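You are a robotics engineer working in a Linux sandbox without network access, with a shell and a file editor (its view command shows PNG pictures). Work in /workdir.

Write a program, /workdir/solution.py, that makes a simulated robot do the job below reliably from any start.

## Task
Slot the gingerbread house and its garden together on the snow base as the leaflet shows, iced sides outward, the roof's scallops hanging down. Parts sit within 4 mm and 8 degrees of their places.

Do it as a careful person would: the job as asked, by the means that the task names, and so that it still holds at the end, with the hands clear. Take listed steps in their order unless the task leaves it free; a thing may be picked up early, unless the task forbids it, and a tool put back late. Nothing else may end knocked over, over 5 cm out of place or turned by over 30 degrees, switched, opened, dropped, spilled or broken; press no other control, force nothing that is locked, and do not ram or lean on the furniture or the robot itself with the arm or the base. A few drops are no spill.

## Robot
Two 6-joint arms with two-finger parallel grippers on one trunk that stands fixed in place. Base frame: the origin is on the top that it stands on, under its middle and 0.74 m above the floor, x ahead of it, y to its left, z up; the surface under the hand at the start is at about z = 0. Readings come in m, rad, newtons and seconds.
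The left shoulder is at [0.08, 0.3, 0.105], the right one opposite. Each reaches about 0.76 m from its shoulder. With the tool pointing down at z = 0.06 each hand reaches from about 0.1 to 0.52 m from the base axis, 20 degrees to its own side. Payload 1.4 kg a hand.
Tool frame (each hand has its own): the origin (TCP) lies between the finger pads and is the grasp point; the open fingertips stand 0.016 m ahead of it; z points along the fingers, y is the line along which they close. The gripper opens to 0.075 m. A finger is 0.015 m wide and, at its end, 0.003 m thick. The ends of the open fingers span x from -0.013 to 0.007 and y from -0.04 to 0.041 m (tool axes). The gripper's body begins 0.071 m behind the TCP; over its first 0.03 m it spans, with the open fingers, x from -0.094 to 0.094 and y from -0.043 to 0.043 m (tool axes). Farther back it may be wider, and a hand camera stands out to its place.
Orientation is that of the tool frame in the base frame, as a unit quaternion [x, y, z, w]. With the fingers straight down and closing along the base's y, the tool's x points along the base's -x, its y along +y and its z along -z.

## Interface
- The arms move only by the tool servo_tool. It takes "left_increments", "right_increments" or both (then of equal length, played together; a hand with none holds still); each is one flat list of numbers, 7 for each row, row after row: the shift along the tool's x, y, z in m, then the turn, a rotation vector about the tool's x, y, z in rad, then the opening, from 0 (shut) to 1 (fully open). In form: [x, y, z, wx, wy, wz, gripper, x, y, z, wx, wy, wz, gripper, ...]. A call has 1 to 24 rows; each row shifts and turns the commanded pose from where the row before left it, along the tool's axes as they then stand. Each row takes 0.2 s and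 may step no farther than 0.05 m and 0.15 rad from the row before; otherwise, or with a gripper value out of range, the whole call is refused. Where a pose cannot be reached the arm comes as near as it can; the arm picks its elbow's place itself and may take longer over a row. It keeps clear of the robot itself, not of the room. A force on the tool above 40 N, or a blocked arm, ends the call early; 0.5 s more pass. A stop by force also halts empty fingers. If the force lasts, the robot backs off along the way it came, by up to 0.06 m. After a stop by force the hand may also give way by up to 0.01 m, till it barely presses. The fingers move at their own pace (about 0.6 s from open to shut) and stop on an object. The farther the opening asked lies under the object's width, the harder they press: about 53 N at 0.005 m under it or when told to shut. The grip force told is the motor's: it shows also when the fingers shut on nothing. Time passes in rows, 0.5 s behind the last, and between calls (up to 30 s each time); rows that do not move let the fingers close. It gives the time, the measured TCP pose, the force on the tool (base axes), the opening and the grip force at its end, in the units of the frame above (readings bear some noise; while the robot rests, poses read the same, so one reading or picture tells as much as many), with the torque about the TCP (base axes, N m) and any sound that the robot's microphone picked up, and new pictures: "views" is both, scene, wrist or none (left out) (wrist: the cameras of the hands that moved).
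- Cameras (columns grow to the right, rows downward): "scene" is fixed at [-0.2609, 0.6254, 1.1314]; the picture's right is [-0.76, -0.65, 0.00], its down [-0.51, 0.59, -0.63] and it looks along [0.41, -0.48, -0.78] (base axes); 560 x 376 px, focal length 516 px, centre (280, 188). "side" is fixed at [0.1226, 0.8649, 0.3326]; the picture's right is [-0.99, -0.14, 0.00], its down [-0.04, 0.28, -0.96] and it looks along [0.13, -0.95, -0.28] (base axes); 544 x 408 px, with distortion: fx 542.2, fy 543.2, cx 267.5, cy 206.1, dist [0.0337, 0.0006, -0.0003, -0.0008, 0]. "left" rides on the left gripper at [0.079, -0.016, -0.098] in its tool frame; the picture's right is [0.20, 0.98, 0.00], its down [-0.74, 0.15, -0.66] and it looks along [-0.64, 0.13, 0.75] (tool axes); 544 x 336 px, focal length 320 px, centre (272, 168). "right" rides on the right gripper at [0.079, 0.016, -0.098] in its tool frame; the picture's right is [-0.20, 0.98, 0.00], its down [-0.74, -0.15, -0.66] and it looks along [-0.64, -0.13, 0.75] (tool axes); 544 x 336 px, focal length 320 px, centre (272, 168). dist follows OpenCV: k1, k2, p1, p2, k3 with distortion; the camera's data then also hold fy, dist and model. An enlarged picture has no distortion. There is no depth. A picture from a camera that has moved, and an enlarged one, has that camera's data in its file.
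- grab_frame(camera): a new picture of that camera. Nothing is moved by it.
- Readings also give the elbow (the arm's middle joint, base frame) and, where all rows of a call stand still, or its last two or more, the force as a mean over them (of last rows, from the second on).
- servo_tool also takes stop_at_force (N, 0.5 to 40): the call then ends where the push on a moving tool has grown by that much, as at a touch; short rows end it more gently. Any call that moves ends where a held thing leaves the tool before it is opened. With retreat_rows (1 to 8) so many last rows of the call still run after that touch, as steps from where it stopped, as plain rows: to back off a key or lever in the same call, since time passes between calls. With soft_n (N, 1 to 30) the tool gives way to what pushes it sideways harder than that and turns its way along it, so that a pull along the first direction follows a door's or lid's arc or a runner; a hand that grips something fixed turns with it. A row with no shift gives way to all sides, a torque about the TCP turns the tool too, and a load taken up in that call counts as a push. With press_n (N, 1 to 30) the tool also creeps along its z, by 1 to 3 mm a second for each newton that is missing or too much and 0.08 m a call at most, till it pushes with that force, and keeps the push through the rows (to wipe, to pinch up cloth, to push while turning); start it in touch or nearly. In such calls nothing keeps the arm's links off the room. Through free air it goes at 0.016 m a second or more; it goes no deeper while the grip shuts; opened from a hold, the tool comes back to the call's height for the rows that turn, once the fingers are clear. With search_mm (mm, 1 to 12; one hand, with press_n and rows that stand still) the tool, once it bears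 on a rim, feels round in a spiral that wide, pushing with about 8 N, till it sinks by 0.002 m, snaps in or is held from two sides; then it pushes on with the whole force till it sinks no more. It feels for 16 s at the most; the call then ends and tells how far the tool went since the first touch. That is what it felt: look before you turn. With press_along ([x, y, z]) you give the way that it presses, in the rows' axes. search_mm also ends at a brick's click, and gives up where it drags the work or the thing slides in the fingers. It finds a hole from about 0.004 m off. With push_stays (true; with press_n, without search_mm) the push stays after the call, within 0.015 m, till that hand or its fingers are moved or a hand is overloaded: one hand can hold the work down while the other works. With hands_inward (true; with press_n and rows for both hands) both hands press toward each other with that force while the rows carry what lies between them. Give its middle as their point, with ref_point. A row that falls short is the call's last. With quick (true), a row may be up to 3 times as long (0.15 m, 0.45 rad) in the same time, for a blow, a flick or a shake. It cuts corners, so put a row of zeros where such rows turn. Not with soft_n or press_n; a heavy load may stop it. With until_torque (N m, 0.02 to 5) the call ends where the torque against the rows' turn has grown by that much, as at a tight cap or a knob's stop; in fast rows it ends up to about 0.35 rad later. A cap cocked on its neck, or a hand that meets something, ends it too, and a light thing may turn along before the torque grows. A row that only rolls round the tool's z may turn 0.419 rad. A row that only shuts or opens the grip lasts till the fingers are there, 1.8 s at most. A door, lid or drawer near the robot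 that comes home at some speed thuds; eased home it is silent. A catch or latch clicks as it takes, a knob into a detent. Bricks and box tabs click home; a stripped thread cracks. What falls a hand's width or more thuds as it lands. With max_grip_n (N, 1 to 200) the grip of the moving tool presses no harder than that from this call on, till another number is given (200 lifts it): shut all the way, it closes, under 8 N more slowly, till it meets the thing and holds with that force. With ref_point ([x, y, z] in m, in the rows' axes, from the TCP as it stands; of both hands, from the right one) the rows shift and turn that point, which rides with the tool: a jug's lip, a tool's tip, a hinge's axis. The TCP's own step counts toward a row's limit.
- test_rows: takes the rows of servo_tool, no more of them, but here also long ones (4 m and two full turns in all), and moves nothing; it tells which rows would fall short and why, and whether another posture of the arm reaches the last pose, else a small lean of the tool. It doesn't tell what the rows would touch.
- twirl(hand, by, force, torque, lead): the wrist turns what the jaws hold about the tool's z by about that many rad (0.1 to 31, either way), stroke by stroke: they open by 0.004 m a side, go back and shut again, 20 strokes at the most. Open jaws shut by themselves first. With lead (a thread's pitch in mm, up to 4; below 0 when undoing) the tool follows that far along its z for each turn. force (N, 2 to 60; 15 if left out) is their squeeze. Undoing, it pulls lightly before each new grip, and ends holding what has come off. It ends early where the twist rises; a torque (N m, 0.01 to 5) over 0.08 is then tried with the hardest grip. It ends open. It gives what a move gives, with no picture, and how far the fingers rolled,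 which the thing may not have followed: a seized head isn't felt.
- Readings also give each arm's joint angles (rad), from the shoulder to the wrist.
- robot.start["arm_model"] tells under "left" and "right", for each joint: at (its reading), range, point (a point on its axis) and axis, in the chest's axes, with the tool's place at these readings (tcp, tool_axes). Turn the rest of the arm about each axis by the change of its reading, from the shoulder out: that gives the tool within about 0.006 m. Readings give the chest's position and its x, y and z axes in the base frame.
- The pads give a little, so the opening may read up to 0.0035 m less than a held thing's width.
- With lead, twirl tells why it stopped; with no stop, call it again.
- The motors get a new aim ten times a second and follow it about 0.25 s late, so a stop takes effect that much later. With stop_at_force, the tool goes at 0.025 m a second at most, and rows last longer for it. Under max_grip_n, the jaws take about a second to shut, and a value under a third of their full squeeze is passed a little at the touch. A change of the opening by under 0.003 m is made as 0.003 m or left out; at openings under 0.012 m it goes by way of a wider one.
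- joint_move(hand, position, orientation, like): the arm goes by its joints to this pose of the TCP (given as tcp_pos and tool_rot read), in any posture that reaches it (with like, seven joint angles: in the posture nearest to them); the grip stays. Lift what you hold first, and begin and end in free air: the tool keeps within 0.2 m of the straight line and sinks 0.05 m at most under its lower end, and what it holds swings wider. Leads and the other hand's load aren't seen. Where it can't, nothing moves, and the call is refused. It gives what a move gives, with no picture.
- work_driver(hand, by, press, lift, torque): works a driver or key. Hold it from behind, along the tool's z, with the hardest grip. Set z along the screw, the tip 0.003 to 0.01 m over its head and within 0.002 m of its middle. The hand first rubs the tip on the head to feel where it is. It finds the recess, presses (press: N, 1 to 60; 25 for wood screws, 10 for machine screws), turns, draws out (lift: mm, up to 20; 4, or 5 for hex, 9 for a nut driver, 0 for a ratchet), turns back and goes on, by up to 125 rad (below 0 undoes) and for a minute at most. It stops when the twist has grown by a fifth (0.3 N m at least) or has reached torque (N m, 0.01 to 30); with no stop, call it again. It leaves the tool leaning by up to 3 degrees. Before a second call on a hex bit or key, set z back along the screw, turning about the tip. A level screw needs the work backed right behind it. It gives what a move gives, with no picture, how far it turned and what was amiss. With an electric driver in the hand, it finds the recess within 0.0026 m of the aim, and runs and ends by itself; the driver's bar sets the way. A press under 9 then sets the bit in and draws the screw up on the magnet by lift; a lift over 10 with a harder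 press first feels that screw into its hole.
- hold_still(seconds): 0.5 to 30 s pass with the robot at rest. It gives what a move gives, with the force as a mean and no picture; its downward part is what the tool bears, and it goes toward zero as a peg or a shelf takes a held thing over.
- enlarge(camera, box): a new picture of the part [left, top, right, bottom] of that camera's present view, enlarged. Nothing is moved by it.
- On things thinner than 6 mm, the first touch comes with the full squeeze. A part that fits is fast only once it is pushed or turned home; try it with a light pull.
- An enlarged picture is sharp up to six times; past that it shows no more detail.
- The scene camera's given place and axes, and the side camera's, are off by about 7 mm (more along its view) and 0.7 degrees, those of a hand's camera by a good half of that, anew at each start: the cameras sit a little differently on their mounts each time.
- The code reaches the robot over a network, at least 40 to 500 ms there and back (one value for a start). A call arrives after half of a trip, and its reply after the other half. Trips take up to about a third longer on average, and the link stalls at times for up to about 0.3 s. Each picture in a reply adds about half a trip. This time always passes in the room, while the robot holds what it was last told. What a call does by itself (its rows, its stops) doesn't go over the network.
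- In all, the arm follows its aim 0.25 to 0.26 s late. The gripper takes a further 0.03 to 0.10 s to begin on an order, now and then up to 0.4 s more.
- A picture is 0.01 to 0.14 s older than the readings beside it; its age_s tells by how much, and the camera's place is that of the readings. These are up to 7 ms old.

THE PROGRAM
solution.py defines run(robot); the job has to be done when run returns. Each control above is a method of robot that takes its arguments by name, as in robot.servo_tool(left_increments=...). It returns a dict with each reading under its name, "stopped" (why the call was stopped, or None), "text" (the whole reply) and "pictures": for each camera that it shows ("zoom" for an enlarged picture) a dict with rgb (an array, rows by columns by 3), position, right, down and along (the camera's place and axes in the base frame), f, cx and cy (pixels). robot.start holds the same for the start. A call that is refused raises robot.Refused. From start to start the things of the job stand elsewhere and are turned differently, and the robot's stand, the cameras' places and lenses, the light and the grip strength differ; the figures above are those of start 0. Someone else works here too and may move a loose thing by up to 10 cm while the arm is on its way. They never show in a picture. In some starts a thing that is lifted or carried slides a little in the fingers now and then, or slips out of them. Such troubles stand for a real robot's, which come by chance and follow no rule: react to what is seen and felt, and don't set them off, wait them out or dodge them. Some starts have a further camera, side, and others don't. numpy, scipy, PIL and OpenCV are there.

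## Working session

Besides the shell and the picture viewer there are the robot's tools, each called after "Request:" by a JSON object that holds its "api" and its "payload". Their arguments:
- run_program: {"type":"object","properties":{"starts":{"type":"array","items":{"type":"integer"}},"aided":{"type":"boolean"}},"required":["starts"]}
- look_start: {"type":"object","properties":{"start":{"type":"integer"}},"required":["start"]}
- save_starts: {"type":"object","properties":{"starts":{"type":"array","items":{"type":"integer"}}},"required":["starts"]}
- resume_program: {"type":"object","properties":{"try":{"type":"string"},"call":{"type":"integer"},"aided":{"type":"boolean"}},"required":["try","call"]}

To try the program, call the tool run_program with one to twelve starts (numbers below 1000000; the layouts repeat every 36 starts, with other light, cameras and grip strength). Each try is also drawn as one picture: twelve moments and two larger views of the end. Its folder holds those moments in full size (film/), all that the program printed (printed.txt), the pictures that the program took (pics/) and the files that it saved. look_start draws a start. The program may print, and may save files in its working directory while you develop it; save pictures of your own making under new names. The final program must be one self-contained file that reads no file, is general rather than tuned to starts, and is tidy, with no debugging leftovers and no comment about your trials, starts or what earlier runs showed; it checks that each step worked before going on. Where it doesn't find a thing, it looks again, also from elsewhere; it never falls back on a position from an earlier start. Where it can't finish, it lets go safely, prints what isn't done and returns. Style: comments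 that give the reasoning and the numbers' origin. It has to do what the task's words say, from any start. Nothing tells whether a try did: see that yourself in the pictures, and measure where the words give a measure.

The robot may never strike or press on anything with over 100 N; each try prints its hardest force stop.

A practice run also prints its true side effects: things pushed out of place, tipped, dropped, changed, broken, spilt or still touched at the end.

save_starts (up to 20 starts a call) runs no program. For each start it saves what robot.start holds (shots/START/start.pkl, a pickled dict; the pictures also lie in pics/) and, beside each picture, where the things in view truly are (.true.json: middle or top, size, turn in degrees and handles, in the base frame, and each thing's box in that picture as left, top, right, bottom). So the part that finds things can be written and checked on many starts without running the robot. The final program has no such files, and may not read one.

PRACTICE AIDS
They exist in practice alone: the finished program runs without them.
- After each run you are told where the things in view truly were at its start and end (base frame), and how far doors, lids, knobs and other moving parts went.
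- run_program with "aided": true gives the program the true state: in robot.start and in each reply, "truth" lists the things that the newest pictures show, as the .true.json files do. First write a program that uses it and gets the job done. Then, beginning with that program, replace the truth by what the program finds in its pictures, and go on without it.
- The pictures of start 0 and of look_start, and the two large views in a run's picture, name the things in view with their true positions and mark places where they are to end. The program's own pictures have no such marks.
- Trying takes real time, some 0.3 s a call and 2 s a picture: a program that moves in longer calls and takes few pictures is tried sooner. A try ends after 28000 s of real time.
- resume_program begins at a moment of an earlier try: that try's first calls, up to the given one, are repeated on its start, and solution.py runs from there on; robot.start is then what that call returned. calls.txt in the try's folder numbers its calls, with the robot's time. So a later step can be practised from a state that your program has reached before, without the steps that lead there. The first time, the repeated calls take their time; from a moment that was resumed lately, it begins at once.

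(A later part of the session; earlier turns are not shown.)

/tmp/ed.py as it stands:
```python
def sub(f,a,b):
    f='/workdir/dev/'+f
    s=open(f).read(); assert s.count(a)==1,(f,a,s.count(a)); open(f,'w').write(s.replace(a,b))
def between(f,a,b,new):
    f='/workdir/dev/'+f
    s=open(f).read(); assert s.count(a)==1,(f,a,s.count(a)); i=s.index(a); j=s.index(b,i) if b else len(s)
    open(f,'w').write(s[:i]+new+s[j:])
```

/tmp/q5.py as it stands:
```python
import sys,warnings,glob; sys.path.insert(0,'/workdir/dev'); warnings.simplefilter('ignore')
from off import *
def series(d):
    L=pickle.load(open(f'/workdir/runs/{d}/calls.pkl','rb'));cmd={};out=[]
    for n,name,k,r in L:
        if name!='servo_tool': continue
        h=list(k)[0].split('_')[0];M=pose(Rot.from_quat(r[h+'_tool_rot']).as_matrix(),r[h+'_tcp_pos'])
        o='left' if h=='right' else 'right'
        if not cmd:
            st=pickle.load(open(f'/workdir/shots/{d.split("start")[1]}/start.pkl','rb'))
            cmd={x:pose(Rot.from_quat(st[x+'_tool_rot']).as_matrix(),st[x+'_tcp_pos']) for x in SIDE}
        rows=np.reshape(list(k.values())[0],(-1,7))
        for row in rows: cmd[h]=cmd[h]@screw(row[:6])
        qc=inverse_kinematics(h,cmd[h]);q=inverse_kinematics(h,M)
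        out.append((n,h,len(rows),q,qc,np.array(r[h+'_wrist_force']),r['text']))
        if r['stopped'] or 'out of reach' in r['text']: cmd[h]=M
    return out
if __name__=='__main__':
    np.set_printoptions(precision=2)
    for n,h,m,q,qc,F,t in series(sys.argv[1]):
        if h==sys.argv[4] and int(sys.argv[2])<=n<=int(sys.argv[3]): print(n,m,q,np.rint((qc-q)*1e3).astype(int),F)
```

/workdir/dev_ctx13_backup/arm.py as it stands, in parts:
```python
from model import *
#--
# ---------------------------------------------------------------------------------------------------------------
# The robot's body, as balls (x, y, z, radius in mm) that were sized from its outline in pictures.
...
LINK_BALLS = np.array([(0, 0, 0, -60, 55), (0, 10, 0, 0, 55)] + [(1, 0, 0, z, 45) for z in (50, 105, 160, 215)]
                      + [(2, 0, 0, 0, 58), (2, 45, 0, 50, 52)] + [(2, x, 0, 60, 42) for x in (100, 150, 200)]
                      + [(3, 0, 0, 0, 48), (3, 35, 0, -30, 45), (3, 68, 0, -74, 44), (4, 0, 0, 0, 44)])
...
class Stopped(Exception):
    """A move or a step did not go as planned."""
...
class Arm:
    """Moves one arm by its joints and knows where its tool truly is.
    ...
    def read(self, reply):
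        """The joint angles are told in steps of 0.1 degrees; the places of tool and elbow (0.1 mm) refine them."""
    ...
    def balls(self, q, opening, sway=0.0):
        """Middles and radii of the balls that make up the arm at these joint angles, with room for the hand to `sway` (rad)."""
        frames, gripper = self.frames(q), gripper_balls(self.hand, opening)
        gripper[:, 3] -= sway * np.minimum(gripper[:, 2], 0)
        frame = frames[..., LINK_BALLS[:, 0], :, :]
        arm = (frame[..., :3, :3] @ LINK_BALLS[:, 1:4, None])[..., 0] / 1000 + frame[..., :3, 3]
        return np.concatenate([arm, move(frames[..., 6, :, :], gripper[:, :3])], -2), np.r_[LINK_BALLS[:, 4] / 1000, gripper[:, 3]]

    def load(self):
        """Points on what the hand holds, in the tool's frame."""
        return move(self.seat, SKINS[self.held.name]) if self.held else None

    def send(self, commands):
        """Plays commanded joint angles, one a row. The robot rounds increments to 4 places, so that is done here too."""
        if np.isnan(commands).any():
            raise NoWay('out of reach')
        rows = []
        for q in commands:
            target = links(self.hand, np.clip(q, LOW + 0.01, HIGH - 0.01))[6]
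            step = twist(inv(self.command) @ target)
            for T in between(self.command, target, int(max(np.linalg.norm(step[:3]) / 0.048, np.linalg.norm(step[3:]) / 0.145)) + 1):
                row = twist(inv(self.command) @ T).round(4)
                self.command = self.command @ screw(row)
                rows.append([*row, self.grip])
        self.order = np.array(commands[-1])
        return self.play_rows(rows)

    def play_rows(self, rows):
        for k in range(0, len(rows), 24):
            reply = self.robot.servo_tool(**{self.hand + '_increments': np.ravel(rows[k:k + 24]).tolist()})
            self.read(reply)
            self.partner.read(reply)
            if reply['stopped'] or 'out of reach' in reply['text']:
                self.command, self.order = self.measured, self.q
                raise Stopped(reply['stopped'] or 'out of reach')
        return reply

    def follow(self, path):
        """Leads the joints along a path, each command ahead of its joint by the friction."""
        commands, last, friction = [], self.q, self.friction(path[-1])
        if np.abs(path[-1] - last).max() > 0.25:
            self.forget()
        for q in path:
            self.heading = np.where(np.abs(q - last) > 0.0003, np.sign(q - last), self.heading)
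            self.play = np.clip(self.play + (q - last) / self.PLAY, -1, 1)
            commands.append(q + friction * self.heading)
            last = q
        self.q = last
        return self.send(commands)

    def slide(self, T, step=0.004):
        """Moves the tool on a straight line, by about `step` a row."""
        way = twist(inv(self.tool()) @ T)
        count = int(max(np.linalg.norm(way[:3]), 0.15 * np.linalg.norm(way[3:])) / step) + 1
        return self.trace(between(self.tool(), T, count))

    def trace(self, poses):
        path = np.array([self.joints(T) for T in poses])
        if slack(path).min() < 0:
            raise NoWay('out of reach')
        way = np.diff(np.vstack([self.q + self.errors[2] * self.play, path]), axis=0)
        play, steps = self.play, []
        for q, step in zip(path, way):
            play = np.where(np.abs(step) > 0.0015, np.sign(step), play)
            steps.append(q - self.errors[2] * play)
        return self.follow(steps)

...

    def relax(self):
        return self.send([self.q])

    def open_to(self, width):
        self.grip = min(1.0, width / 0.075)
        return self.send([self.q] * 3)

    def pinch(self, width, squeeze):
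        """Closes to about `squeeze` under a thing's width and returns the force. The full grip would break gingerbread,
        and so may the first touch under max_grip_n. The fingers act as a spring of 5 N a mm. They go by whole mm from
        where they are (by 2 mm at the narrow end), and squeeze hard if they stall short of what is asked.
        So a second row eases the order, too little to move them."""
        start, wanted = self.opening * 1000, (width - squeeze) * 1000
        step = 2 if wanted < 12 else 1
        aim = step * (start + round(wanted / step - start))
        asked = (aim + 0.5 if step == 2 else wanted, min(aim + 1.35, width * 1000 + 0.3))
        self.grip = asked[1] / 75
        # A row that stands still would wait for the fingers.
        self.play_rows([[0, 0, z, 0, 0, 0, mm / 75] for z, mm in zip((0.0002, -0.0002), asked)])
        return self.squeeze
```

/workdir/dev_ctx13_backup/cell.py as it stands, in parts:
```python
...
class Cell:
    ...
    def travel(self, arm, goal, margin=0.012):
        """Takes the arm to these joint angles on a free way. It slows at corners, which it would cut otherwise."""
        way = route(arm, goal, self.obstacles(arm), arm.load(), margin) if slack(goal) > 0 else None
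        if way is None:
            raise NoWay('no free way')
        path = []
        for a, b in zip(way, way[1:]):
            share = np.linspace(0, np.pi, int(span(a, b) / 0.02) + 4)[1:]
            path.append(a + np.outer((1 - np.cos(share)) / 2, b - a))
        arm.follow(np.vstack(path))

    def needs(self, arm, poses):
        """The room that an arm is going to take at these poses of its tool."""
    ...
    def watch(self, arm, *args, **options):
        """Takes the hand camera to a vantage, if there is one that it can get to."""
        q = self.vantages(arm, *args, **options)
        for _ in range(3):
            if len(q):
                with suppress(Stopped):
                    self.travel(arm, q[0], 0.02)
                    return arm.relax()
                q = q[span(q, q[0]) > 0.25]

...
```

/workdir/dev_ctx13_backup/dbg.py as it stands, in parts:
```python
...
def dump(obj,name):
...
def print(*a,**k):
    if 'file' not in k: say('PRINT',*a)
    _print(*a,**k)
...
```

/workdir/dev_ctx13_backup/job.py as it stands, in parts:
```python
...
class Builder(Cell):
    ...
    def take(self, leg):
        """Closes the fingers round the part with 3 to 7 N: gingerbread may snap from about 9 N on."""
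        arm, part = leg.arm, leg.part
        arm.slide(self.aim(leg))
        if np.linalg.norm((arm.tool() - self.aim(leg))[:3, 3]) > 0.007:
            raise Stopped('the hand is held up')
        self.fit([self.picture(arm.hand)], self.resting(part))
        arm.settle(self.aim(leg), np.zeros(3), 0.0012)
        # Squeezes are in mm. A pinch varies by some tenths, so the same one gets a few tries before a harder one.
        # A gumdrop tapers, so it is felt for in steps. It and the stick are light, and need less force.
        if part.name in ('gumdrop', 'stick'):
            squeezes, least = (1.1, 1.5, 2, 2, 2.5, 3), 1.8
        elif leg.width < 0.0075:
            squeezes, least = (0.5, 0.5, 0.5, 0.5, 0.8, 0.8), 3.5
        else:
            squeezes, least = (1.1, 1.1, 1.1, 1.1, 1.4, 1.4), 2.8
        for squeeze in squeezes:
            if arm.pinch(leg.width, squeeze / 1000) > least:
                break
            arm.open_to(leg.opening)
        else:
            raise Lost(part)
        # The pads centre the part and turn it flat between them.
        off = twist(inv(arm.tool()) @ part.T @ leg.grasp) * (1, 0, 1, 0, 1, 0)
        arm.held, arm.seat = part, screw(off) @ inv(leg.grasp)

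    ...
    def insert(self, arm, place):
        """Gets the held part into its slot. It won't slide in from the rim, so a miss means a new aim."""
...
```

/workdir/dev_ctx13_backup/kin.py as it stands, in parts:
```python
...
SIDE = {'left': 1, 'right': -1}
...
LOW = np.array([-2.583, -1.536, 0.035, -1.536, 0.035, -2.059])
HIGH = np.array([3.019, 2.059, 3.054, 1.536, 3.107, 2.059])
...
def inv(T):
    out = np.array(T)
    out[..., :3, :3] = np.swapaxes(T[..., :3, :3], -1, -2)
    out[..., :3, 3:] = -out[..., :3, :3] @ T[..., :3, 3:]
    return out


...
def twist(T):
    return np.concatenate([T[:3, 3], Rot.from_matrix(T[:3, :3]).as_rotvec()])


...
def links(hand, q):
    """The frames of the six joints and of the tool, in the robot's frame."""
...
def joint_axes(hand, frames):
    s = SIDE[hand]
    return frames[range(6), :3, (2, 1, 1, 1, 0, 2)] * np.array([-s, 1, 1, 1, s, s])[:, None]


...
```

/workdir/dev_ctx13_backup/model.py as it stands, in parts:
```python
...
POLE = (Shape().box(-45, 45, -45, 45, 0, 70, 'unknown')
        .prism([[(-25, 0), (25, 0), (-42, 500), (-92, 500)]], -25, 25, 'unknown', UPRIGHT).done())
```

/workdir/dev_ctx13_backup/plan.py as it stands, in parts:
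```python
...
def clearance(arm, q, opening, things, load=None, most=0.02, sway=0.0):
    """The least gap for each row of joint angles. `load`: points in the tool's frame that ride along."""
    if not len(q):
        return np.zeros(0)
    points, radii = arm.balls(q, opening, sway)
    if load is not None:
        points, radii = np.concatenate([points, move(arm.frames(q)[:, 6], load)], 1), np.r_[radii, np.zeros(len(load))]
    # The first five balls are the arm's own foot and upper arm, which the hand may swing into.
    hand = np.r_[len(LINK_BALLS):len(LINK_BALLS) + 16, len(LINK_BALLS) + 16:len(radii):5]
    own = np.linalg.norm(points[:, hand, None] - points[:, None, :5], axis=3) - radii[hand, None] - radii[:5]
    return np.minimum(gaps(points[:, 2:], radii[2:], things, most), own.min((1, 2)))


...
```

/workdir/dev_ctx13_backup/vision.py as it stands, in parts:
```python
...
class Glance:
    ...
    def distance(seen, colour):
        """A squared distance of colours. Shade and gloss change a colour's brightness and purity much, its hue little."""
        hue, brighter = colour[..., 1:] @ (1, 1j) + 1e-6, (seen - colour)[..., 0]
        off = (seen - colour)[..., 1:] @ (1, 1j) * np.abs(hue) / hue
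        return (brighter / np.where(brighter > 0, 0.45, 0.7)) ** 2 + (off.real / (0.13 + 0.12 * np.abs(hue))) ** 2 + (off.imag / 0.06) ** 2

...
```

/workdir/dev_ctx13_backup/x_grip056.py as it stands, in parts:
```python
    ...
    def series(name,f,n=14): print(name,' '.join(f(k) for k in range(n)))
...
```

```bash
cd /workdir; cat dev/kin.py | sed -n 60,115p; cat dev/off.py; cat > /tmp/q8.py <<'E'
import sys,warnings,glob; sys.path.insert(0,'/workdir/dev'); warnings.simplefilter('ignore')
from off import *
st=pickle.load(open('/workdir/shots/0/start.pkl','rb'))
class R: start=st
A={h:Arm(R,h) for h in SIDE}
for a in A.values(): a.errors[:]=0
def parts(arm,q,op):
    p,r=arm.balls(q,op);n=len(LINK_BALLS)
    d=np.linalg.norm(p[n:,None]-p[None,:n],axis=2)-r[n:,None]-r[:n]
    return d
rows=[];seen=set()
for d in sorted(glob.glob('/workdir/runs/05[148]*')):
    try: L=pickle.load(open(d+'/calls.pkl','rb'))
    except: continue
    for n,name,k,r in L:
        for h in SIDE:
            t=r.get(h+" joints allow a turn about the tool's z of")
            if t is None: continue
            q=np.delete(r[h+'_joint angles'],2);key=(h,*np.round(q*8))
            if key in seen: continue
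            seen.add(key)
            o='left' if h=='right' else 'right';qo=np.delete(r[o+'_joint angles'],2)
            rows.append((d[-10:],n,h,q,r[h+'_opening'],t,qo,r[o+'_opening']))
pickle.dump(rows,open('/tmp/turns.pkl','wb'));print(len(rows))
# direction of the last joint against the tool's z
for h in SIDE:
    q=np.array([0,.3,1.5,1,1.5,0]);print(h,twist(inv(links(h,q)[6])@links(h,q+(0,0,0,0,0,.1))[6]))
print(LOW,HIGH)
import collections
for x in rows[:12]: print(x[2],x[3][5],x[5])
E
python3 /tmp/q8.py | head -30
```

```text
    R = T[:3, :3]
    return np.block([[R, np.cross(T[:3, 3], R.T).T], [np.zeros((3, 3)), R]])


def about(point, T):
    """The turn T, made about a point."""
    return shift(point) @ T @ shift(-np.asarray(point))


def between(A, B, count):
    """Poses after A up to B, on a straight line and turning evenly."""
    step = twist(inv(A) @ B)
    return np.array([A @ screw(step * k / count) for k in range(1, count + 1)])


def links(hand, q):
    """The frames of the six joints and of the tool, in the robot's frame."""
    s, q = SIDE[hand], np.moveaxis(np.asarray(q, float), -1, 0)
    frames = [shift(0.06, 0.3 * s, 0.105) @ turn(2, -s * q[0])]
    for step in (shift(0.02, 0, 0) @ turn(1, q[1]), shift(0, 0, UPPER_ARM) @ turn(1, q[2] - np.pi / 2),
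                 shift(FOREARM) @ turn(1, q[3] - np.pi / 2), shift(0, 0, -WRIST) @ turn(0, s * (q[4] - np.pi / 2)),
                 turn(2, s * q[5]), shift(HAND) @ DOWN):
        frames.append(frames[-1] @ step)
    return np.stack(frames, -3)


def joint_axes(hand, frames):
    s = SIDE[hand]
    return frames[range(6), :3, (2, 1, 1, 1, 0, 2)] * np.array([-s, 1, 1, 1, s, s])[:, None]


def inverse_kinematics(hand, T):
    """Joint angles for tool poses in the robot's frame, with the elbow up; nan where the arm is too short."""
    s, R = SIDE[hand], (T @ DOWN)[..., :3, :3]
    wrist = T[..., :3, 3] - R @ HAND - (0.06, 0.3 * s, 0.105)
    azimuth = np.arctan2(wrist[..., 1], wrist[..., 0])
    M = turn(2, -azimuth)[..., :3, :3] @ R
    pitch, roll = np.arctan2(M[..., 0, 2], M[..., 2, 2]), np.arctan2(M[..., 1, 0], M[..., 1, 1])
    out = np.hypot(wrist[..., 0], wrist[..., 1]) - 0.02 + WRIST * np.sin(pitch)
    up = wrist[..., 2] + WRIST * np.cos(pitch)
    reach = np.hypot(out, up)
    cosine = (reach ** 2 + UPPER_ARM ** 2 - FOREARM @ FOREARM) / (2 * reach * UPPER_ARM)
    q2 = np.arctan2(out, up) - np.arccos(np.where(np.abs(cosine) <= 1, cosine, np.nan))
    q3 = np.arctan2(FOREARM[2], FOREARM[0]) + np.pi / 2 - q2 - np.arctan2(up - UPPER_ARM * np.cos(q2), out - UPPER_ARM * np.sin(q2))
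    return np.stack([-s * azimuth, q2, q3, pitch + np.pi - q2 - q3,
                     np.pi / 2 - s * np.arcsin(np.clip(M[..., 1, 2], -1, 1)), s * roll], -1)


def slack(q):
    """How far the joints are from their nearest stop. A nearly straight elbow counts as one, as it is weak, and so does
    a wrist over the arm's foot, where a small step of the tool would swing the whole arm round."""
    forearm = q[..., 1] + q[..., 2] - np.pi / 2
    out = (0.02 + UPPER_ARM * np.sin(q[..., 1]) + FOREARM[0] * np.cos(forearm) + FOREARM[2] * np.sin(forearm)
           + WRIST * np.cos(forearm + q[..., 3]))
    room = np.min([np.minimum(q - LOW, HIGH - q).min(-1), q[..., 2] - 0.55, 5 * (out - 0.04)], 0)
    return np.nan_to_num(room, nan=-1.0)
# offline helper: a fake robot from a saved start
from dbg import *
class FakeRobot: pass
def fake(s):
    r=FakeRobot();r.start=pickle.load(open(f'/workdir/shots/{s}/start.pkl','rb'))
    c=Builder(r);c.locate(r.start['pictures']);return c
import dbg
from v import sheet
def refit(d,n):
    c,views,a,k=load(f'/workdir/runs/{d}/f{n:03d}.pkl',FakeRobot())
    return c,views,a,k
def wire(view,things,box,scale,only=None):
    """crop with thin model edges"""
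    x0,y0,x1,y1=box
    im=cv2.resize(np.ascontiguousarray(view.rgb[y0:y1,x0:x1,::-1]),None,fx=scale,fy=scale,interpolation=cv2.INTER_CUBIC)
    pts,al,ow=Probes.edge_points(view,things,.35,[])
    px,z=view.project(pts);ok=(px>(x0,y0)).all(1)&(px<(x1,y1)).all(1)&(z>.02);px=px[ok];z=z[ok]
    dep=Caster(view,things).cast(px[:,None]+np.array([[.03,.02],[-.03,-.02],[.02,-.03],[-.02,.03]]))[1].max(1)
    for q in px[dep>z-.0012]: cv2.circle(im,tuple(np.rint(((q-(x0,y0)+.5)*scale-.5)*16).astype(int)),10,(0,255,0),-1,cv2.LINE_AA,4)
    return im
3823
left [-0.  -0.   0.  -0.   0.  -0.1]
right [-0.   0.   0.   0.   0.   0.1]
[-2.6 -1.5  0.  -1.5  0.  -2.1] [3.  2.1 3.1 1.5 3.1 2.1]
left 0.014 [2.094, -2.094]
left 0.012 [2.094, -2.094]
right 0.014 [2.094, -2.094]
right 0.016 [2.094, -2.094]
left 0.188 [2.443, -1.92]
left -1.307 [0.698, -3.665]
left -1.314 [0.698, -3.665]
left -1.279 [0.698, -3.491]
left 0.073 [2.269, -1.92]
left 1.674 [4.014, -0.175]
left 1.887 [4.189, 0.0]
left 0.005 [2.269, -2.269]
```

```bash
cd /workdir; cat > /tmp/q9.py <<'E'
import sys,warnings,glob; sys.path.insert(0,'/workdir/dev'); warnings.simplefilter('ignore')
from off import *
st=pickle.load(open('/workdir/shots/0/start.pkl','rb'))
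class R: start=st
A={h:Arm(R,h) for h in SIDE}
for a in A.values(): a.errors[:]=0
rows=pickle.load(open('/tmp/turns.pkl','rb'));n=len(LINK_BALLS)
def gapsof(h,q,op,qo,oo):
    p,r=A[h].balls(q,op);po,ro=A['left' if h=='right' else 'right'].balls(qo,oo)
    d=np.linalg.norm(p[n:,None]-p[None,:5],axis=2)-r[n:,None]-r[:5]
    e=cdist(p[n:],po)-r[n:,None]-ro
    f=cdist(p[n:],p[5:n-4])-r[n:,None]-r[5:n-4]
    pole=POLE.distance(p[n:],np.full(len(p)-n,.2))-r[n:]
    i,j=np.unravel_index(d.argmin(),d.shape)
    return d.min()*1e3,e.min()*1e3,f.min()*1e3,pole.min()*1e3,int(i),int(j)
out=[];ok=[]
for d,k,h,q,op,t,qo,oo in rows:
    for a in t:
        sg=1 if a is t[0] else -1
        q1=q.copy();q1[5]+=-SIDE[h]*a;q2=q1.copy();q2[5]+=-SIDE[h]*sg*.1745
        g1=gapsof(h,q1,op,qo,oo);ok.append(g1)
        if abs(q2[5])<2.05: out.append((d,k,h,q.round(2),g1,gapsof(h,q2,op,qo,oo)))
print(len(out))
own=[x for x in out if x[5][0]<x[5][1]]
for x in sorted(own,key=lambda x:-x[5][0])[:45]: print(x[0],x[1],x[2][0],x[3],np.round(x[4][:4]),x[4][4:],'->',np.round(x[5][:4]),x[5][4:])
oth=np.array([x[5][1] for x in out if x[5][0]>=x[5][1]]);print('other: refused at',np.percentile(oth,[0,25,50,75,90,100]).round())
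ok=np.array(ok);print('allowed own',np.sort(ok[:,0])[:30].round());print('allowed other',np.sort(ok[:,1])[:30].round())
E
python3 /tmp/q9.py | cut -c1-200
```

```text
458
051_start1 953 l [ 0.4  0.4  1.4  1.   1.2 -1.5] [243. 312.  55.  inf] (9, 4) -> [240. 311.  55.  inf] (0, 4)
054_start6 603 r [0.4 0.7 0.9 1.4 0.8 1.7] [234. 241.  38.  inf] (6, 4) -> [230. 252.  38.  inf] (11, 4)
051_start4 545 r [0.4 0.7 0.9 1.5 0.8 1.7] [234. 248.  35.  inf] (6, 4) -> [230. 253.  35.  inf] (6, 4)
054_start7 211 l [0.3 0.6 1.1 1.4 1.1 2. ] [228. 267.  43.  inf] (8, 4) -> [221. 279.  43.  inf] (11, 4)
054_start7 210 l [0.3 0.3 1.1 1.4 1.1 2. ] [225. 294.  42.  inf] (8, 4) -> [219. 303.  42.  inf] (11, 4)
054_start0 1275 r [ 0.9 -0.1  1.8  1.   1.5 -1.2] [212. 219.  57. 203.] (9, 4) -> [210. 220.  57. 207.] (2, 3)
58_start13 1197 r [ 0.7 -0.2  1.9  0.9  1.4 -1. ] [207. 261.  58. 242.] (2, 3) -> [203. 261.  58. 243.] (2, 3)
58_start10 1157 r [ 0.9  0.2  1.4  1.3  1.8 -1.2] [200. 212.  47.  inf] (2, 4) -> [195. 216.  47.  inf] (2, 4)
58_start12 626 r [0.5 0.6 1.1 1.2 1.  1.7] [213. 254.  46.  inf] (11, 4) -> [192. 267.  46.  inf] (11, 4)
58_start10 172 r [ 0.   0.7  1.   1.5  0.8 -1.6] [213. 534.  33.  inf] (11, 4) -> [190. 535.  33.  inf] (11, 4)
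054_start7 563 r [ 0.9  0.2  1.5  1.3  1.8 -1.2] [193. 216.  46.  inf] (2, 4) -> [189. 221.  46. 249.] (2, 4)
054_start6 1085 l [ 0.5 -0.2  1.9  1.   1.2 -1.5] [192. 319.  56. 272.] (0, 3) -> [188. 316.  56.  inf] (0, 3)
051_start1 1307 l [ 0.5 -0.   1.6  1.3  1.2 -1.5] [187. 298.  46. 279.] (0, 4) -> [182. 296.  46.  inf] (0, 4)
58_start12 1021 r [ 0.8  0.1  1.7  1.2  1.4 -1.3] [186. 241.  50. 205.] (2, 4) -> [182. 246.  50. 207.] (2, 3)
058_start3 817 r [0.5 0.6 1.1 1.1 0.7 1.9] [193. 279.  47.  inf] (11, 4) -> [177. 287.  47.  inf] (11, 4)
054_start7 815 l [ 0.6 -0.3  2.   0.9  1.3 -1.5] [180. 312.  58. 244.] (0, 2) -> [175. 310.  58. 245.] (0, 2)
051_start0 38 r [ 0.1 -0.1  1.7  1.3  1.4  1.2] [178. 355.  47.  inf] (175, 3) -> [175. 367.  47.  inf] (0, 4)
054_start0 1376 l [ 0.6 -0.4  2.1  0.8  1.2 -1.5] [179. 308.  61. 227.] (0, 2) -> [175. 307.  61. 230.] (0, 2)
051_start0 21 l [0.2 0.1 1.6 1.4 1.5 1.7] [179. 316.  45.  inf] (2, 4) -> [174. 326.  45.  inf] (2, 4)
54_start16 1029 l [ 0.7 -0.3  1.8  1.1  1.5 -1.7] [178. 312.  53. 233.] (0, 3) -> [173. 311.  53. 236.] (0, 3)
58_start11 476 l [ 0.2  0.7  1.1  1.5  1.6 -1.4] [196. 434.  40.  inf] (11, 4) -> [172. 434.  40.  inf] (11, 4)
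051_start5 220 l [0.3 0.5 1.2 1.3 1.1 2. ] [193. 301.  46.  inf] (11, 4) -> [172. 318.  46.  inf] (11, 4)
051_start5 219 l [0.3 0.3 1.2 1.3 1.1 2. ] [193. 318.  45.  inf] (11, 4) -> [172. 324.  45.  inf] (11, 4)
51_start16 39 r [0.3 0.1 1.6 1.4 1.4 1.4] [176. 305.  44.  inf] (0, 4) -> [172. 314.  44.  inf] (0, 4)
054_start6 244 l [0.4 0.5 1.2 1.3 1.1 2. ] [192. 292.  46.  inf] (11, 4) -> [171. 310.  46.  inf] (11, 4)
054_start6 243 l [0.4 0.2 1.2 1.3 1.1 2. ] [190. 315.  46.  inf] (11, 4) -> [170. 321.  46.  inf] (11, 4)
58_start13 221 l [0.3 0.5 1.2 1.2 1.1 1.9] [189. 298.  47.  inf] (11, 4) -> [169. 316.  47.  inf] (11, 4)
051_start2 564 r [ 1.   0.1  1.6  1.4  1.8 -1.9] [173. 241.  44. 191.] (2, 4) -> [169. 246.  44. 194.] (2, 4)
58_start13 664 r [0.4 0.5 1.2 1.3 0.9 1.8] [187. 271.  42.  inf] (11, 4) -> [166. 275.  42.  inf] (11, 4)
054_start2 62 r [-0.5 -0.2  2.   1.   1.8  1.5] [166. 597.  57.  inf] (175, 2) -> [162. 617.  57.  inf] (0, 2)
58_start10 242 l [0.3 0.2 1.2 1.2 1.1 2. ] [174. 320.  46.  inf] (11, 4) -> [156. 327.  46.  inf] (11, 4)
054_start0 1292 r [-0.4 -0.1  2.   1.1  1.8  1.7] [159. 562.  55.  inf] (175, 2) -> [155. 582.  55.  inf] (175, 2)
51_start16 12 l [-0.1 -0.1  1.7  1.4  1.4 -1.5] [158. 469.  45.  inf] (175, 3) -> [154. 467.  45.  inf] (175, 3)
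51_start16 221 l [0.2 0.5 1.2 1.3 1.  1.9] [173. 342.  43.  inf] (11, 4) -> [153. 358.  43.  inf] (11, 4)
58_start11 12 l [ 0.1 -0.   1.7  1.4  1.4 -1.3] [156. 429.  43.  inf] (175, 3) -> [152. 428.  43.  inf] (175, 3)
51_start16 220 l [0.2 0.3 1.2 1.3 1.  1.9] [172. 354.  43.  inf] (11, 4) -> [152. 360.  43.  inf] (11, 4)
054_start7 458 l [ 0.2  0.6  1.1  1.5  1.5 -1.4] [174. 438.  40.  inf] (11, 4) -> [152. 439.  40.  inf] (11, 4)
051_start4 232 l [0.4 0.5 1.2 1.2 1.1 1.9] [168. 313.  47.  inf] (11, 4) -> [151. 331.  47.  inf] (11, 4)
051_start4 231 l [0.4 0.2 1.2 1.2 1.1 1.9] [168. 320.  47.  inf] (11, 4) -> [151. 327.  47.  inf] (11, 4)
051_start4 192 r [ 0.   0.6  1.1  1.5  0.8 -1.6] [171. 539.  34.  inf] (11, 4) -> [150. 542.  34.  inf] (11, 4)
58_start11 573 r [ 0.8  0.5  1.1  1.4  1.9 -1.7] [168. 194.  44.  inf] (11, 4) -> [150. 192.  44.  inf] (11, 4)
058_start3 71 r [ 0.4 -0.3  2.2  0.9  1.7  1.5] [152. 283.  61. 240.] (175, 1) -> [149. 289.  61.  inf] (175, 1)
58_start12 598 r [0.2 0.6 1.1 1.4 1.1 1.3] [170. 342.  41.  inf] (11, 4) -> [149. 360.  41.  inf] (11, 4)
54_start16 46 r [ 0.2 -0.1  2.1  1.   1.5 -1.9] [152. 432.  58.  inf] (174, 1) -> [149. 431.  58.  inf] (174, 1)
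054_start7 43 r [ 0.1 -0.   2.   1.1  1.3 -1.2] [151. 425.  52.  inf] (174, 2) -> [147. 423.  52.  inf] (174, 2)
other: refused at [ -6.  31.  47.  71. 118. 201.]
allowed own [-53. -50. -49. -49. -48. -44. -44. -43. -41. -41. -40. -40. -40. -37. -36. -36. -36. -35. -35. -34. -34. -32. -32. -32. -32. -31. -30. -30. -30. -30.]
allowed other [-59. -51. -42. -40. -40. -40. -39. -39. -39. -38. -37. -36. -35. -35. -34. -34. -33. -32. -32. -31. -30. -30. -30. -30. -29. -29. -28. -28. -28. -28.]
```

```bash
cd /workdir; cat > /tmp/q10.py <<'E'
exec(open('/tmp/q9.py').read().split('out=[];ok')[0])
sys.path.insert(0,'/tmp');from q5 import series
def show_(d,h,lo,hi):
    L={n:r for n,name,k,r in pickle.load(open(f'/workdir/runs/{d}/calls.pkl','rb'))}
    o='left' if h=='right' else 'right'
    for n,hh,m,q,qc,F,t in series(d):
        if hh==h and lo<=n<=hi:
            r=L[n];qo=np.delete(r[o+'_joint angles'],2)
            g=gapsof(h,q,r[h+'_opening'],qo,r[o+'_opening'])
            print(d,n,m,q.round(2),np.rint((qc-q)*1e3).astype(int),np.round(g[:4]),g[4:],r[h+" joints allow a turn about the tool's z of"],'OOR'*('out of reach' in t))
np.set_printoptions(precision=2)
show_('058_start3','right',676,683);show_('054_start6','left',636,642);show_('054_start6','left',678,686)
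# every pose with a small own gap in the last batch
for d in ('058_start3','058_start8','058_start10','058_start11','058_start12','058_start13'):
    L=pickle.load(open(f'/workdir/runs/{d}/calls.pkl','rb'));s=[]
    for n,name,k,r in L:
        if name=='servo_tool':
            h=list(k)[0].split('_')[0];o='left' if h=='right' else 'right'
            g=gapsof(h,np.delete(r[h+'_joint angles'],2),r[h+'_opening'],np.delete(r[o+'_joint angles'],2),r[o+'_opening'])
            if min(g[0],g[1])<22: s.append((n,h[0],int(g[0]),int(g[1])))
    print(d,len(s),s[::max(1,len(s)//12)])
E
python3 /tmp/q10.py | cut -c1-330
```

```text
058_start3 676 3 [ 0.19 -0.18  2.25  1.04  1.56 -0.62] [-1  0 -1  1  0  0] [ 39. 480.  56. 281.] (11, 2) [2.967, -1.396] 
058_start3 677 24 [ 0.8  -0.4   2.5   1.01  1.95 -0.85] [ 10  14  11 -14  28 -17] [ 44. 404.  55. 161.] (8, 1) [0.524, -0.873] 
058_start3 678 18 [ 1.23 -0.23  2.67  0.99  2.24 -1.03] [ 3 60  7 -9 22 -7] [ 24. 391.  52. 125.] (8, 1) [0.698, 0.0] 
058_start3 680 1 [ 1.22 -0.23  2.67  0.99  2.24 -1.03] [-13  60 -21  13  20 -11] [ 25. 391.  52. 126.] (8, 1) [0.698, 0.0] 
058_start3 681 1 [ 1.22 -0.22  2.65  0.99  2.24 -1.03] [ -9  51  -9 -16  21   3] [ 28. 388.  52. 125.] (8, 1) [0.698, 0.0] 
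058_start3 682 1 [ 1.22 -0.22  2.66  0.99  2.24 -1.02] [-10  50  20 -19  24   6] [ 26. 390.  52. 126.] (8, 1) [0.698, 0.0] 
058_start3 683 7 [ 1.12 -0.23  2.74  0.84  2.27 -1.15] [-16  63  10 -27  26 -25] [ 30. 404.  56. 138.] (8, 1) [0.873, -0.175] 
054_start6 636 20 [ 1.58  0.73  1.3   1.11  2.12 -1.54] [ 0 24 -2 -4 13  7] [245.  55.  50.  56.] (9, 4) [0.524, 0.0] 
054_start6 638 1 [ 1.58  0.74  1.29  1.12  2.12 -1.54] [ -9  25 -28  17   1   4] [244.  55.  50.  56.] (9, 4) [0.349, 0.0] 
054_start6 639 1 [ 1.58  0.74  1.28  1.13  2.12 -1.53] [ -8  22 -22   8  13   8] [244.  55.  50.  57.] (9, 4) [0.524, 0.0] 
054_start6 640 1 [ 1.58  0.74  1.28  1.13  2.12 -1.53] [-10  20 -17 -16  13 -14] [245.  53.  50.  58.] (9, 4) [0.349, 0.0] OOR
054_start6 641 3 [ 1.57  0.75  1.28  1.13  2.12 -1.53] [1 0 1 3 0 0] [245.  53.  50.  59.] (9, 4) [0.349, 0.0] 
054_start6 642 3 [ 1.58  0.75  1.27  1.13  2.13 -1.54] [  7 -24  20 -14   7  -9] [246.  52.  50.  59.] (9, 4) [0.349, 0.0] 
054_start6 679 3 [ 1.55  0.78  1.3   1.06  2.13 -1.56] [ 0  0  0 -5 -3 -4] [249.  54.  52.  64.] (9, 4) [0.349, 0.0] 
054_start6 680 6 [ 1.55  0.78  1.29  1.08  2.13 -1.56] [ 33 -36 -54  79   5  33] [248.  53.  51.  64.] (9, 4) [0.349, 0.0] OOR
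054_start6 681 3 [ 1.55  0.78  1.29  1.08  2.14 -1.56] [-1  2  3 -2 -1 -1] [248.  53.  51.  64.] (9, 4) [0.349, 0.0] 
054_start6 682 4 [ 1.55  0.78  1.29  1.08  2.14 -1.56] [ 31 -35 -62  87 -30  32] [248.  53.  51.  64.] (9, 4) [0.349, 0.0] OOR
054_start6 683 3 [ 1.55  0.78  1.29  1.08  2.14 -1.56] [-1 -1  3 -2  0 -1] [248.  53.  51.  64.] (9, 4) [0.349, 0.0] 
054_start6 684 24 [ 1.55  0.78  1.29  1.08  2.14 -1.55] [-155 -222  -47   67 -164 1637] [248.  52.  51.  64.] (9, 4) [0.349, 0.0] OOR
054_start6 685 3 [ 1.55  0.78  1.29  1.08  2.14 -1.56] [-1  1  0  2 -1  2] [249.  52.  51.  64.] (9, 4) [0.349, 0.0] 
054_start6 686 4 [ 1.58  0.74  1.25  1.15  2.13 -1.53] [  3  -1 -16  15 -26   9] [245.  49.  49.  62.] (9, 4) [0.524, -0.524] Traceback (most recent call last):
  File "/tmp/q10.py", line 19, in <module>
    g=gapsof(h,np.delete(r[h+'_joint angles'],2),r[h+'_opening'],np.delete(r[o+'_joint angles'],2),r[o+'_opening'])
  File "<string>", line 15, in gapsof
    return umr_minimum(a, axis, None, out, keepdims, initial, where)
ValueError: zero-size array to reduction operation minimum which has no identity
```

```bash
cd /workdir; cat > /tmp/q10.py <<'E'
exec(open('/tmp/q9.py').read().split('out=[];ok')[0])
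sys.path.insert(0,'/tmp');from q5 import series
np.set_printoptions(precision=2)
def pole(h,q,op):
    p,r=A[h].balls(q,op);d=POLE.distance(p,np.full(len(p),.3))-r;return int(d.min()*1e3),int(d.argmin()),(p[d.argmin()]*1e3).round()
print(pole('left',np.array([1.58,.74,1.28,1.13,2.12,-1.54]),.02),pole('left',np.array([1.55,.78,1.29,1.08,2.14,-1.56]),.02))
for d in ('054_start0','054_start1','054_start6','054_start7','054_start16','058_start3','058_start8','058_start10','058_start11','058_start12','058_start13'):
    L=pickle.load(open(f'/workdir/runs/{d}/calls.pkl','rb'));s=[[],[],[]]
    for c,name,k,r in L:
        if name=='servo_tool':
            h=list(k)[0].split('_')[0];o='left' if h=='right' else 'right';q=np.delete(r[h+'_joint angles'],2);qo=np.delete(r[o+'_joint angles'],2)
            g=gapsof(h,q,r[h+'_opening'],qo,r[o+'_opening'])
            p,ra=A[h].balls(q,r[h+'_opening']);po,ro=A[o].balls(qo,r[o+'_opening']);e=(cdist(p,po)-ra[:,None]-ro).min()*1e3
            for i,(v,lim) in enumerate(((g[0],32),(e,25),(pole(h,q,r[h+'_opening'])[0],50))):
                if v<lim and (not s[i] or c-s[i][-1][0]>12 or v<s[i][-1][2]-4): s[i].append((c,h[0]+'!'*('out of' in r['text']),int(v)))
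    print(d,'own',s[0][:8],'\n    other',s[1][:10],'\n    pole',s[2][:10])
E
python3 /tmp/q10.py | cut -c1-330
```

```text
(24, 7, array([ 58.,  40., 325.])) (30, 7, array([ 66.,  31., 315.]))
054_start0 own [(492, 'l', 12), (773, 'r', 31), (1112, 'r', 31), (1125, 'r', 28)] 
    other [(273, 'r', 19), (277, 'r', 14), (1059, 'l!', 15), (1142, 'l!', 10), (1169, 'r', 23), (1193, 'l', 22), (1206, 'r', 21), (1212, 'r', 16)] 
    pole [(656, 'l', 36), (1006, 'l', 32), (1100, 'r', 32), (1120, 'r', 46), (1194, 'l', 48)]
054_start1 own [(189, 'l', 29), (190, 'l', 24), (217, 'l', 23)] 
    other [] 
    pole [(664, 'l', 13), (1001, 'l', 13), (1065, 'l', 17), (1130, 'l', 27)]
054_start6 own [(51, 'r', 14), (500, 'l', 11), (591, 'r', 4), (870, 'l', 31)] 
    other [(104, 'l', 21), (143, 'r', 21), (156, 'l', 21), (169, 'l', 21), (350, 'r', 23), (605, 'l', 14), (618, 'r', 11), (622, 'r', 6), (636, 'l', 3), (647, 'l', -2)] 
    pole [(636, 'l', 25), (649, 'l', 30), (664, 'l', 32), (679, 'l', 31), (686, 'l', 24), (928, 'l', 44), (1056, 'l', 33), (1101, 'l', 38), (1102, 'l', 24), (1115, 'l', 47)]
054_start7 own [(56, 'r', 20), (60, 'r', 9), (736, 'l', 19)] 
    other [(534, 'r', 23)] 
    pole []
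054_start16 own [(496, 'r', 22), (510, 'r', 24), (523, 'r', 27), (536, 'r', 31), (949, 'l', 27)] 
    other [] 
    pole [(588, 'l', 42), (615, 'l', 41), (670, 'l', 18), (841, 'r', 49), (877, 'r', 47), (891, 'l', 30), (993, 'l', 48), (994, 'l', 38)]
058_start3 own [(678, 'r', 24), (692, 'r', 30)] 
    other [] 
    pole [(646, 'l', 47)]
058_start8 own [(53, 'r', 27), (571, 'l', 31), (621, 'r', 24), (928, 'l', 25)] 
    other [] 
    pole [(942, 'l', 25), (1075, 'l', 39)]
058_start10 own [(593, 'l', 24), (905, 'r', 31), (915, 'r', 18), (929, 'r', 18), (942, 'r', 23), (947, 'r', 6), (1205, 'l', 27)] 
    other [] 
    pole [(659, 'l', 43), (703, 'l', 20), (735, 'l', 19), (1258, 'l', 29), (1322, 'r', 48), (1351, 'r', 49), (1370, 'l', 46)]
058_start11 own [(504, 'l', 27), (958, 'l', 26), (1122, 'l', 12), (1190, 'l', 23)] 
    other [(1120, 'l', 12)] 
    pole [(672, 'l', 45), (735, 'l', 49), (1191, 'l', 43)]
058_start12 own [(57, 'r', 29), (539, 'l', 28), (726, 'r', 28)] 
    other [(578, 'l', 24), (858, 'l', 24)] 
    pole [(730, 'l', 32), (761, 'l', 32), (986, 'l', 40)]
058_start13 own [(42, 'r', 27), (525, 'l', 28), (543, 'l', 27), (676, 'l', 30), (1056, 'r', 15), (1202, 'r', 31), (1221, 'r', 31)] 
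    other [] 
    pole [(374, 'r', 37), (402, 'r', 38), (864, 'l', 28), (865, 'l', 23), (894, 'l', 44), (921, 'l', 44), (973, 'l', 44), (974, 'l', 30)]
```

```bash
cd /workdir; cat > /tmp/q11.py <<'E'
import sys; sys.path.insert(0,'/tmp')
from q5 import *
# fit a world-frame offset over windows of calls
for d in sys.argv[1:]:
    S=series(d)
    for hand in SIDE:
        s=[x for x in S if x[1]==hand];out=[]
        for i in range(0,len(s)-10,40):
            w=s[i:i+40];A=[];b=[]
            for n,h,m,q,qc,F,t in w:
                if np.isnan(qc).any() or np.isnan(q).any(): continue
                fr=links(h,q);ax=joint_axes(h,fr);J=np.vstack([np.cross(fr[:6,:3,3]-(0.35,0,.1),ax).T,ax.T])
                A.append(np.linalg.pinv(J,rcond=.02));b.append(qc-q)
            g=np.linalg.lstsq(np.vstack(A+[np.eye(6)*.5]),np.r_[np.concatenate(b),np.zeros(6)],rcond=None)[0]
            out.append('%d:%.0f/%.0f'%(w[0][0],np.linalg.norm(g[:3])*1e3,np.linalg.norm(g[3:])*1e3))
        print(d,hand,' '.join(out))
E
python3 /tmp/q11.py 058_start3 058_start8 058_start10 058_start11 058_start12 058_start13 054_start1 054_start16 054_start7 | cut -c1-260
```

```text
058_start3 left 1:2/9 128:2/9 258:4/15 418:3/11 485:3/9 585:2/6
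058_start3 right 5:3/6 117:3/9 216:1/6 347:4/14 510:3/6 682:13/36 737:13/34 795:11/34 860:10/33 915:11/33
058_start8 left 1:1/3 114:2/7 258:2/8 327:2/7 483:2/7 593:3/11 865:6/22
058_start8 right 5:2/6 183:1/6 239:1/2 369:2/8 478:2/7 628:2/10 702:1/10 777:2/5 853:2/9 916:2/8 988:2/4 1072:2/8
058_start10 left 1:2/7 102:2/7 241:4/11 371:4/9 454:3/15 525:2/7 592:2/8 740:3/4 854:2/8 1049:3/8 1292:1/4
058_start10 right 5:2/4 169:3/11 223:4/12 366:2/6 606:2/9 709:1/7 778:2/6 929:2/11 993:3/10 1102:5/15 1179:2/8 1240:2/9 1355:3/10
058_start11 left 1:0/2 116:0/2 361:2/6 490:0/4 578:1/2 958:2/2 1229:2/4
058_start11 right 5:2/6 165:4/13 226:4/14 303:3/13 410:2/8 501:2/11 619:4/11 693:2/14 779:3/13 839:3/15 912:3/17 984:3/17 1061:2/13 1137:1/11
058_start12 left 1:1/3 110:2/6 200:2/3 428:2/6 556:1/4 769:1/5 934:1/5
058_start12 right 5:1/7 189:2/12 253:2/8 320:2/10 437:3/12 536:2/10 653:2/15 727:1/7 845:1/10 920:1/7 984:1/6 1053:1/7 1112:1/8
058_start13 left 1:3/8 110:1/5 226:3/12 361:2/5 486:2/7 541:1/4 653:2/7 896:2/7 1136:2/6 1251:1/5
058_start13 right 5:3/9 161:1/6 281:3/11 373:2/12 452:1/4 632:2/6 720:2/10 791:2/12 857:1/7 935:1/7 1023:1/2 1098:1/5 1214:1/6
054_start1 left 1:1/3 116:2/6 217:3/7 294:1/3 460:1/4 564:1/3 809:1/3
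054_start1 right 5:2/6 180:1/2 340:4/12 446:1/4 593:3/9 659:2/9 737:3/8 806:2/9 878:2/7 953:1/1 1027:2/4 1107:2/8
054_start16 left 1:2/6 112:1/5 236:3/10 328:2/7 390:2/5 456:2/9 639:3/10 729:2/6 925:3/8
054_start16 right 5:1/4 154:0/3 275:2/8 524:1/5 593:1/4 753:1/7 878:2/7 945:2/5
054_start7 left 1:1/4 114:1/3 224:2/7 371:1/1 491:3/5 817:3/9
054_start7 right 5:1/4 167:2/8 314:3/11 428:2/3 534:2/4 607:0/3 693:1/6 768:1/6
```

```bash
cd /workdir/dev; cat /tmp/ed.py; cat /tmp/mc.py; cat /tmp/smoke.py | head -60
```

```text
def sub(f,a,b):
    f='/workdir/dev/'+f
    s=open(f).read(); assert s.count(a)==1,(f,a,s.count(a)); open(f,'w').write(s.replace(a,b))
def between(f,a,b,new):
    f='/workdir/dev/'+f
    s=open(f).read(); assert s.count(a)==1,(f,a,s.count(a)); i=s.index(a); j=s.index(b,i) if b else len(s)
    open(f,'w').write(s[:i]+new+s[j:])
import sys,warnings; sys.path.insert(0,'/workdir/dev'); warnings.simplefilter('ignore')
from off import *
r=FakeRobot();r.start=pickle.load(open('/workdir/shots/0/start.pkl','rb'))
for seed in range(int(sys.argv[1]),int(sys.argv[2])):
    rng=np.random.default_rng(seed)
    c=Builder(r);st=[(0,0),(0,-.05),(.05,.1)][seed%3];c.stand_at(shift(*st,0));c.lost=[]
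    for arm in c.arms.values():
        arm.q=PARKED[0].copy();arm.errors=arm.GUESS+arm.DOUBT*rng.standard_normal((6,6))*np.c_[[.9,.5,.5,.4,.5,0]]
    c.parts+= [Thing('chimney',SHAPES['chimney'],at(300,-300,9,rng.uniform(0,90))),Thing('gumdrop',SHAPES['gumdrop'],at(371,-233,9)),Thing('gumdrop',SHAPES['gumdrop'],at(430,-290,9))]
    p0=Builder.plan;LAST=[]
    def plan(*a,**k):
        x=p0(c,*a,**k);LAST.append((x[0],len(a)>4 and not a[4]));return x
    c.plan=plan;out=[];t0=time.time()
    for place in c.places:
        s=''
        for n in range(3):
            del LAST[:];t=time.time();leg=c.next_leg(place,[])
            if not leg: s+='NONE';break
            if n==0: s+='%.1f'%min(x[0] for x in LAST)+'!'*any(x[1] for x in LAST)
            s+=leg.arm.hand[0]+('(%ds)'%(time.time()-t) if time.time()-t>10 else '');leg.part.T=leg.place.goal()
            if leg.place is place: place.part=leg.part;place.seen=leg.part.T;break
        out.append(s)
    print(seed,st,' '.join(out),'%.0fs'%(time.time()-t0),flush=True)
# runs bring/lift/straighten etc. against a robot that just echoes, to catch plain Python errors
import sys,os,warnings; os.makedirs('/tmp/smoke',exist_ok=True); os.chdir('/tmp/smoke'); sys.path.insert(0,'/workdir/dev'); warnings.simplefilter('ignore')
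from off import *
import dbg
dbg.SAVE[0]=False
FakeRobot.Refused=KeyError
r=FakeRobot();r.start=pickle.load(open('/workdir/shots/0/start.pkl','rb'))
full_trace()
c=Builder(r);c.stand_at(shift(.05,.1,0))
for hand,arm in c.arms.items(): arm.q=PARKED[0].copy()
c.lost=[]
c.parts+= [Thing('chimney',SHAPES['chimney'],at(300,-300,9)),Thing('gumdrop',SHAPES['gumdrop'],at(371,-233,9)),Thing('gumdrop',SHAPES['gumdrop'],at(486,-354,9))]
def send(s,commands):
    s.order=np.array(commands[-1])
    if len(commands)==1 or True: s.q=s.order-s.friction(s.order)*s.heading
    s.opening=s.grip*.075
Arm.send=send
def follow(s,path): s.q=np.array(path[-1]);s.order=s.q
Arm.follow=follow
Arm.relax=lambda s:None
def open_to(s,w): s.grip=w/.075;s.opening=w;s.squeeze=0
Arm.open_to=open_to
def pinch(s,w,q): s.opening=w;s.squeeze=5;return 5
Arm.pinch=pinch
Arm.settle=lambda s,T,*a:s.follow([s.joints(T)])
Arm.align=lambda s,T,*a:s.follow([s.joints(T)])
Arm.dip=lambda s,d,p:s.follow([s.joints(shift(0,0,-d)@s.tool())])
Cell.picture=lambda s,h,p=None:View(r.start['pictures'][h],s.arms[h].body,s.arms[h].eye)
Cell.fit=lambda s,*a,**k:.8
N=[0]
def polish(s,focus,sn,*a):
    if focus.thing.name=='ridge' and N[0]==0: N[0]=1;focus.thing.T=shift(.003,0,0)@focus.thing.T
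    return .8
Cell.polish=polish
Cell.wake=lambda s:None
Cell.survey=lambda s:None
open('log.txt','w')
c.build()
print([p.name for p in c.places if not(p.part and p.holds(p.part,p.T))])
```

```bash
cd /workdir/dev; cat > /tmp/e8.py <<'E'
import sys; sys.path.insert(0,'/tmp')
from ed import *
between('arm.py','    def relax(self):',None,'''    def relax(self):
        """Lets the joints go slack where they are. Close to itself the robot cuts rows short, at times without telling,
        and all later rows then lie off by as much. An order by pose, not by increments, puts that right."""
        here = links(self.hand, self.q)[6]
        with suppress(self.robot.Refused):
            self.hear(self.robot.joint_move(hand=self.hand, position=here[:3, 3].tolist(), like=np.insert(self.q, 2, 0).tolist(),
                                            orientation=Rot.from_matrix(here[:3, :3]).as_quat().tolist()))
            self.command, self.order = here, self.q

    def open_to(self, width):
        self.grip = min(1.0, width / 0.075)
        self.send([self.q] * 3)

    def pinch(self, width, squeeze):
        """Closes to about `squeeze` under a thing's width and returns the force. The full grip would break gingerbread,
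        and so may the first touch under max_grip_n. The fingers act as a spring of 5 N a mm. They go by whole mm from
        where they are, and squeeze hard if they stall short of what is asked, so no more than the width is asked for."""
        wanted = (width - squeeze) * 1000
        if wanted > 12:
            # An order of 2 mm is made as 3 mm, which leaves the last mm for the squeeze.
            self.open_to((wanted + 3) / 1000)
            if self.opening * 1000 > wanted + 2.3 and self.squeeze < 1:
                self.open_to(self.opening - 0.0021)
        else:
            # At the narrow end they go by 2 mm, so the order is rounded down. A second row eases it, too little to move them.
            start = self.opening * 1000
            aim = 2 * (start + round(wanted / 2 - start))
            asked = (aim + 0.5, min(aim + 1.35, width * 1000 + 0.3))
            self.grip = asked[1] / 75
            # A row that stands still would wait for the fingers.
            self.play_rows([[0, 0, z, 0, 0, 0, mm / 75] for z, mm in zip((0.0002, -0.0002), asked)])
        return self.squeeze
''')
between('arm.py','    def play_rows(self, rows):','    def follow','''    def play_rows(self, rows):
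        for k in range(0, len(rows), 24):
            reply = self.robot.servo_tool(**{self.hand + '_increments': np.ravel(rows[k:k + 24]).tolist()})
            self.hear(reply)
            if reply['stopped'] or 'out of reach' in reply['text']:
                self.command, self.order = self.measured, self.q
                self.relax()
                raise Stopped(reply['stopped'] or 'out of reach')

    def hear(self, reply):
        """Both arms take in every reply, since the idle one creeps."""
        self.read(reply)
        self.partner.read(reply)

''')
sub('arm.py','        return self.play_rows(rows)','        self.play_rows(rows)')
sub('arm.py','        return self.send(commands)','        self.send(commands)')
sub('arm.py','        return self.trace(between','        self.trace(between')
sub('arm.py','        return self.follow(steps)','        self.follow(steps)')
sub('arm.py','from model import *\n','from model import *\nfrom contextlib import contextmanager, suppress\n')
sub('cell.py','        arm.follow(np.vstack(path))\n','        arm.follow(np.vstack(path))\n        arm.relax()\n')
sub('cell.py','''                    self.travel(arm, q[0], 0.02)
                    return arm.relax()
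''','''                    return self.travel(arm, q[0], 0.02)
''')
sub('job.py','squeezes, least = (1.1, 1.1, 1.1, 1.1, 1.4, 1.4), 2.8','squeezes, least = (1, 1, 1, 1.4, 1.4), 2.8')
sub('plan.py','''    # The first five balls are the arm's own foot and upper arm, which the hand may swing into.
''','''    # The first five balls are the arm's own foot and upper arm. The robot stops the hand some way short of them.
''')
sub('plan.py','own.min((1, 2)))','own.min((1, 2)) - 0.015)')
E
python3 /tmp/e8.py; (python3 /tmp/mc.py 0 3 > /tmp/mc0.txt &  python3 /tmp/mc.py 3 6 > /tmp/mc1.txt; wait); cat /tmp/mc0.txt /tmp/mc1.txt | cut -c1-220; python3 /tmp/g1.py 058 | head -40 | cut -c1-200
```

```text
Still running in the background as job /tmp/bash_jobs.1000/c9bc5e883ba3 (pid 13623).
```

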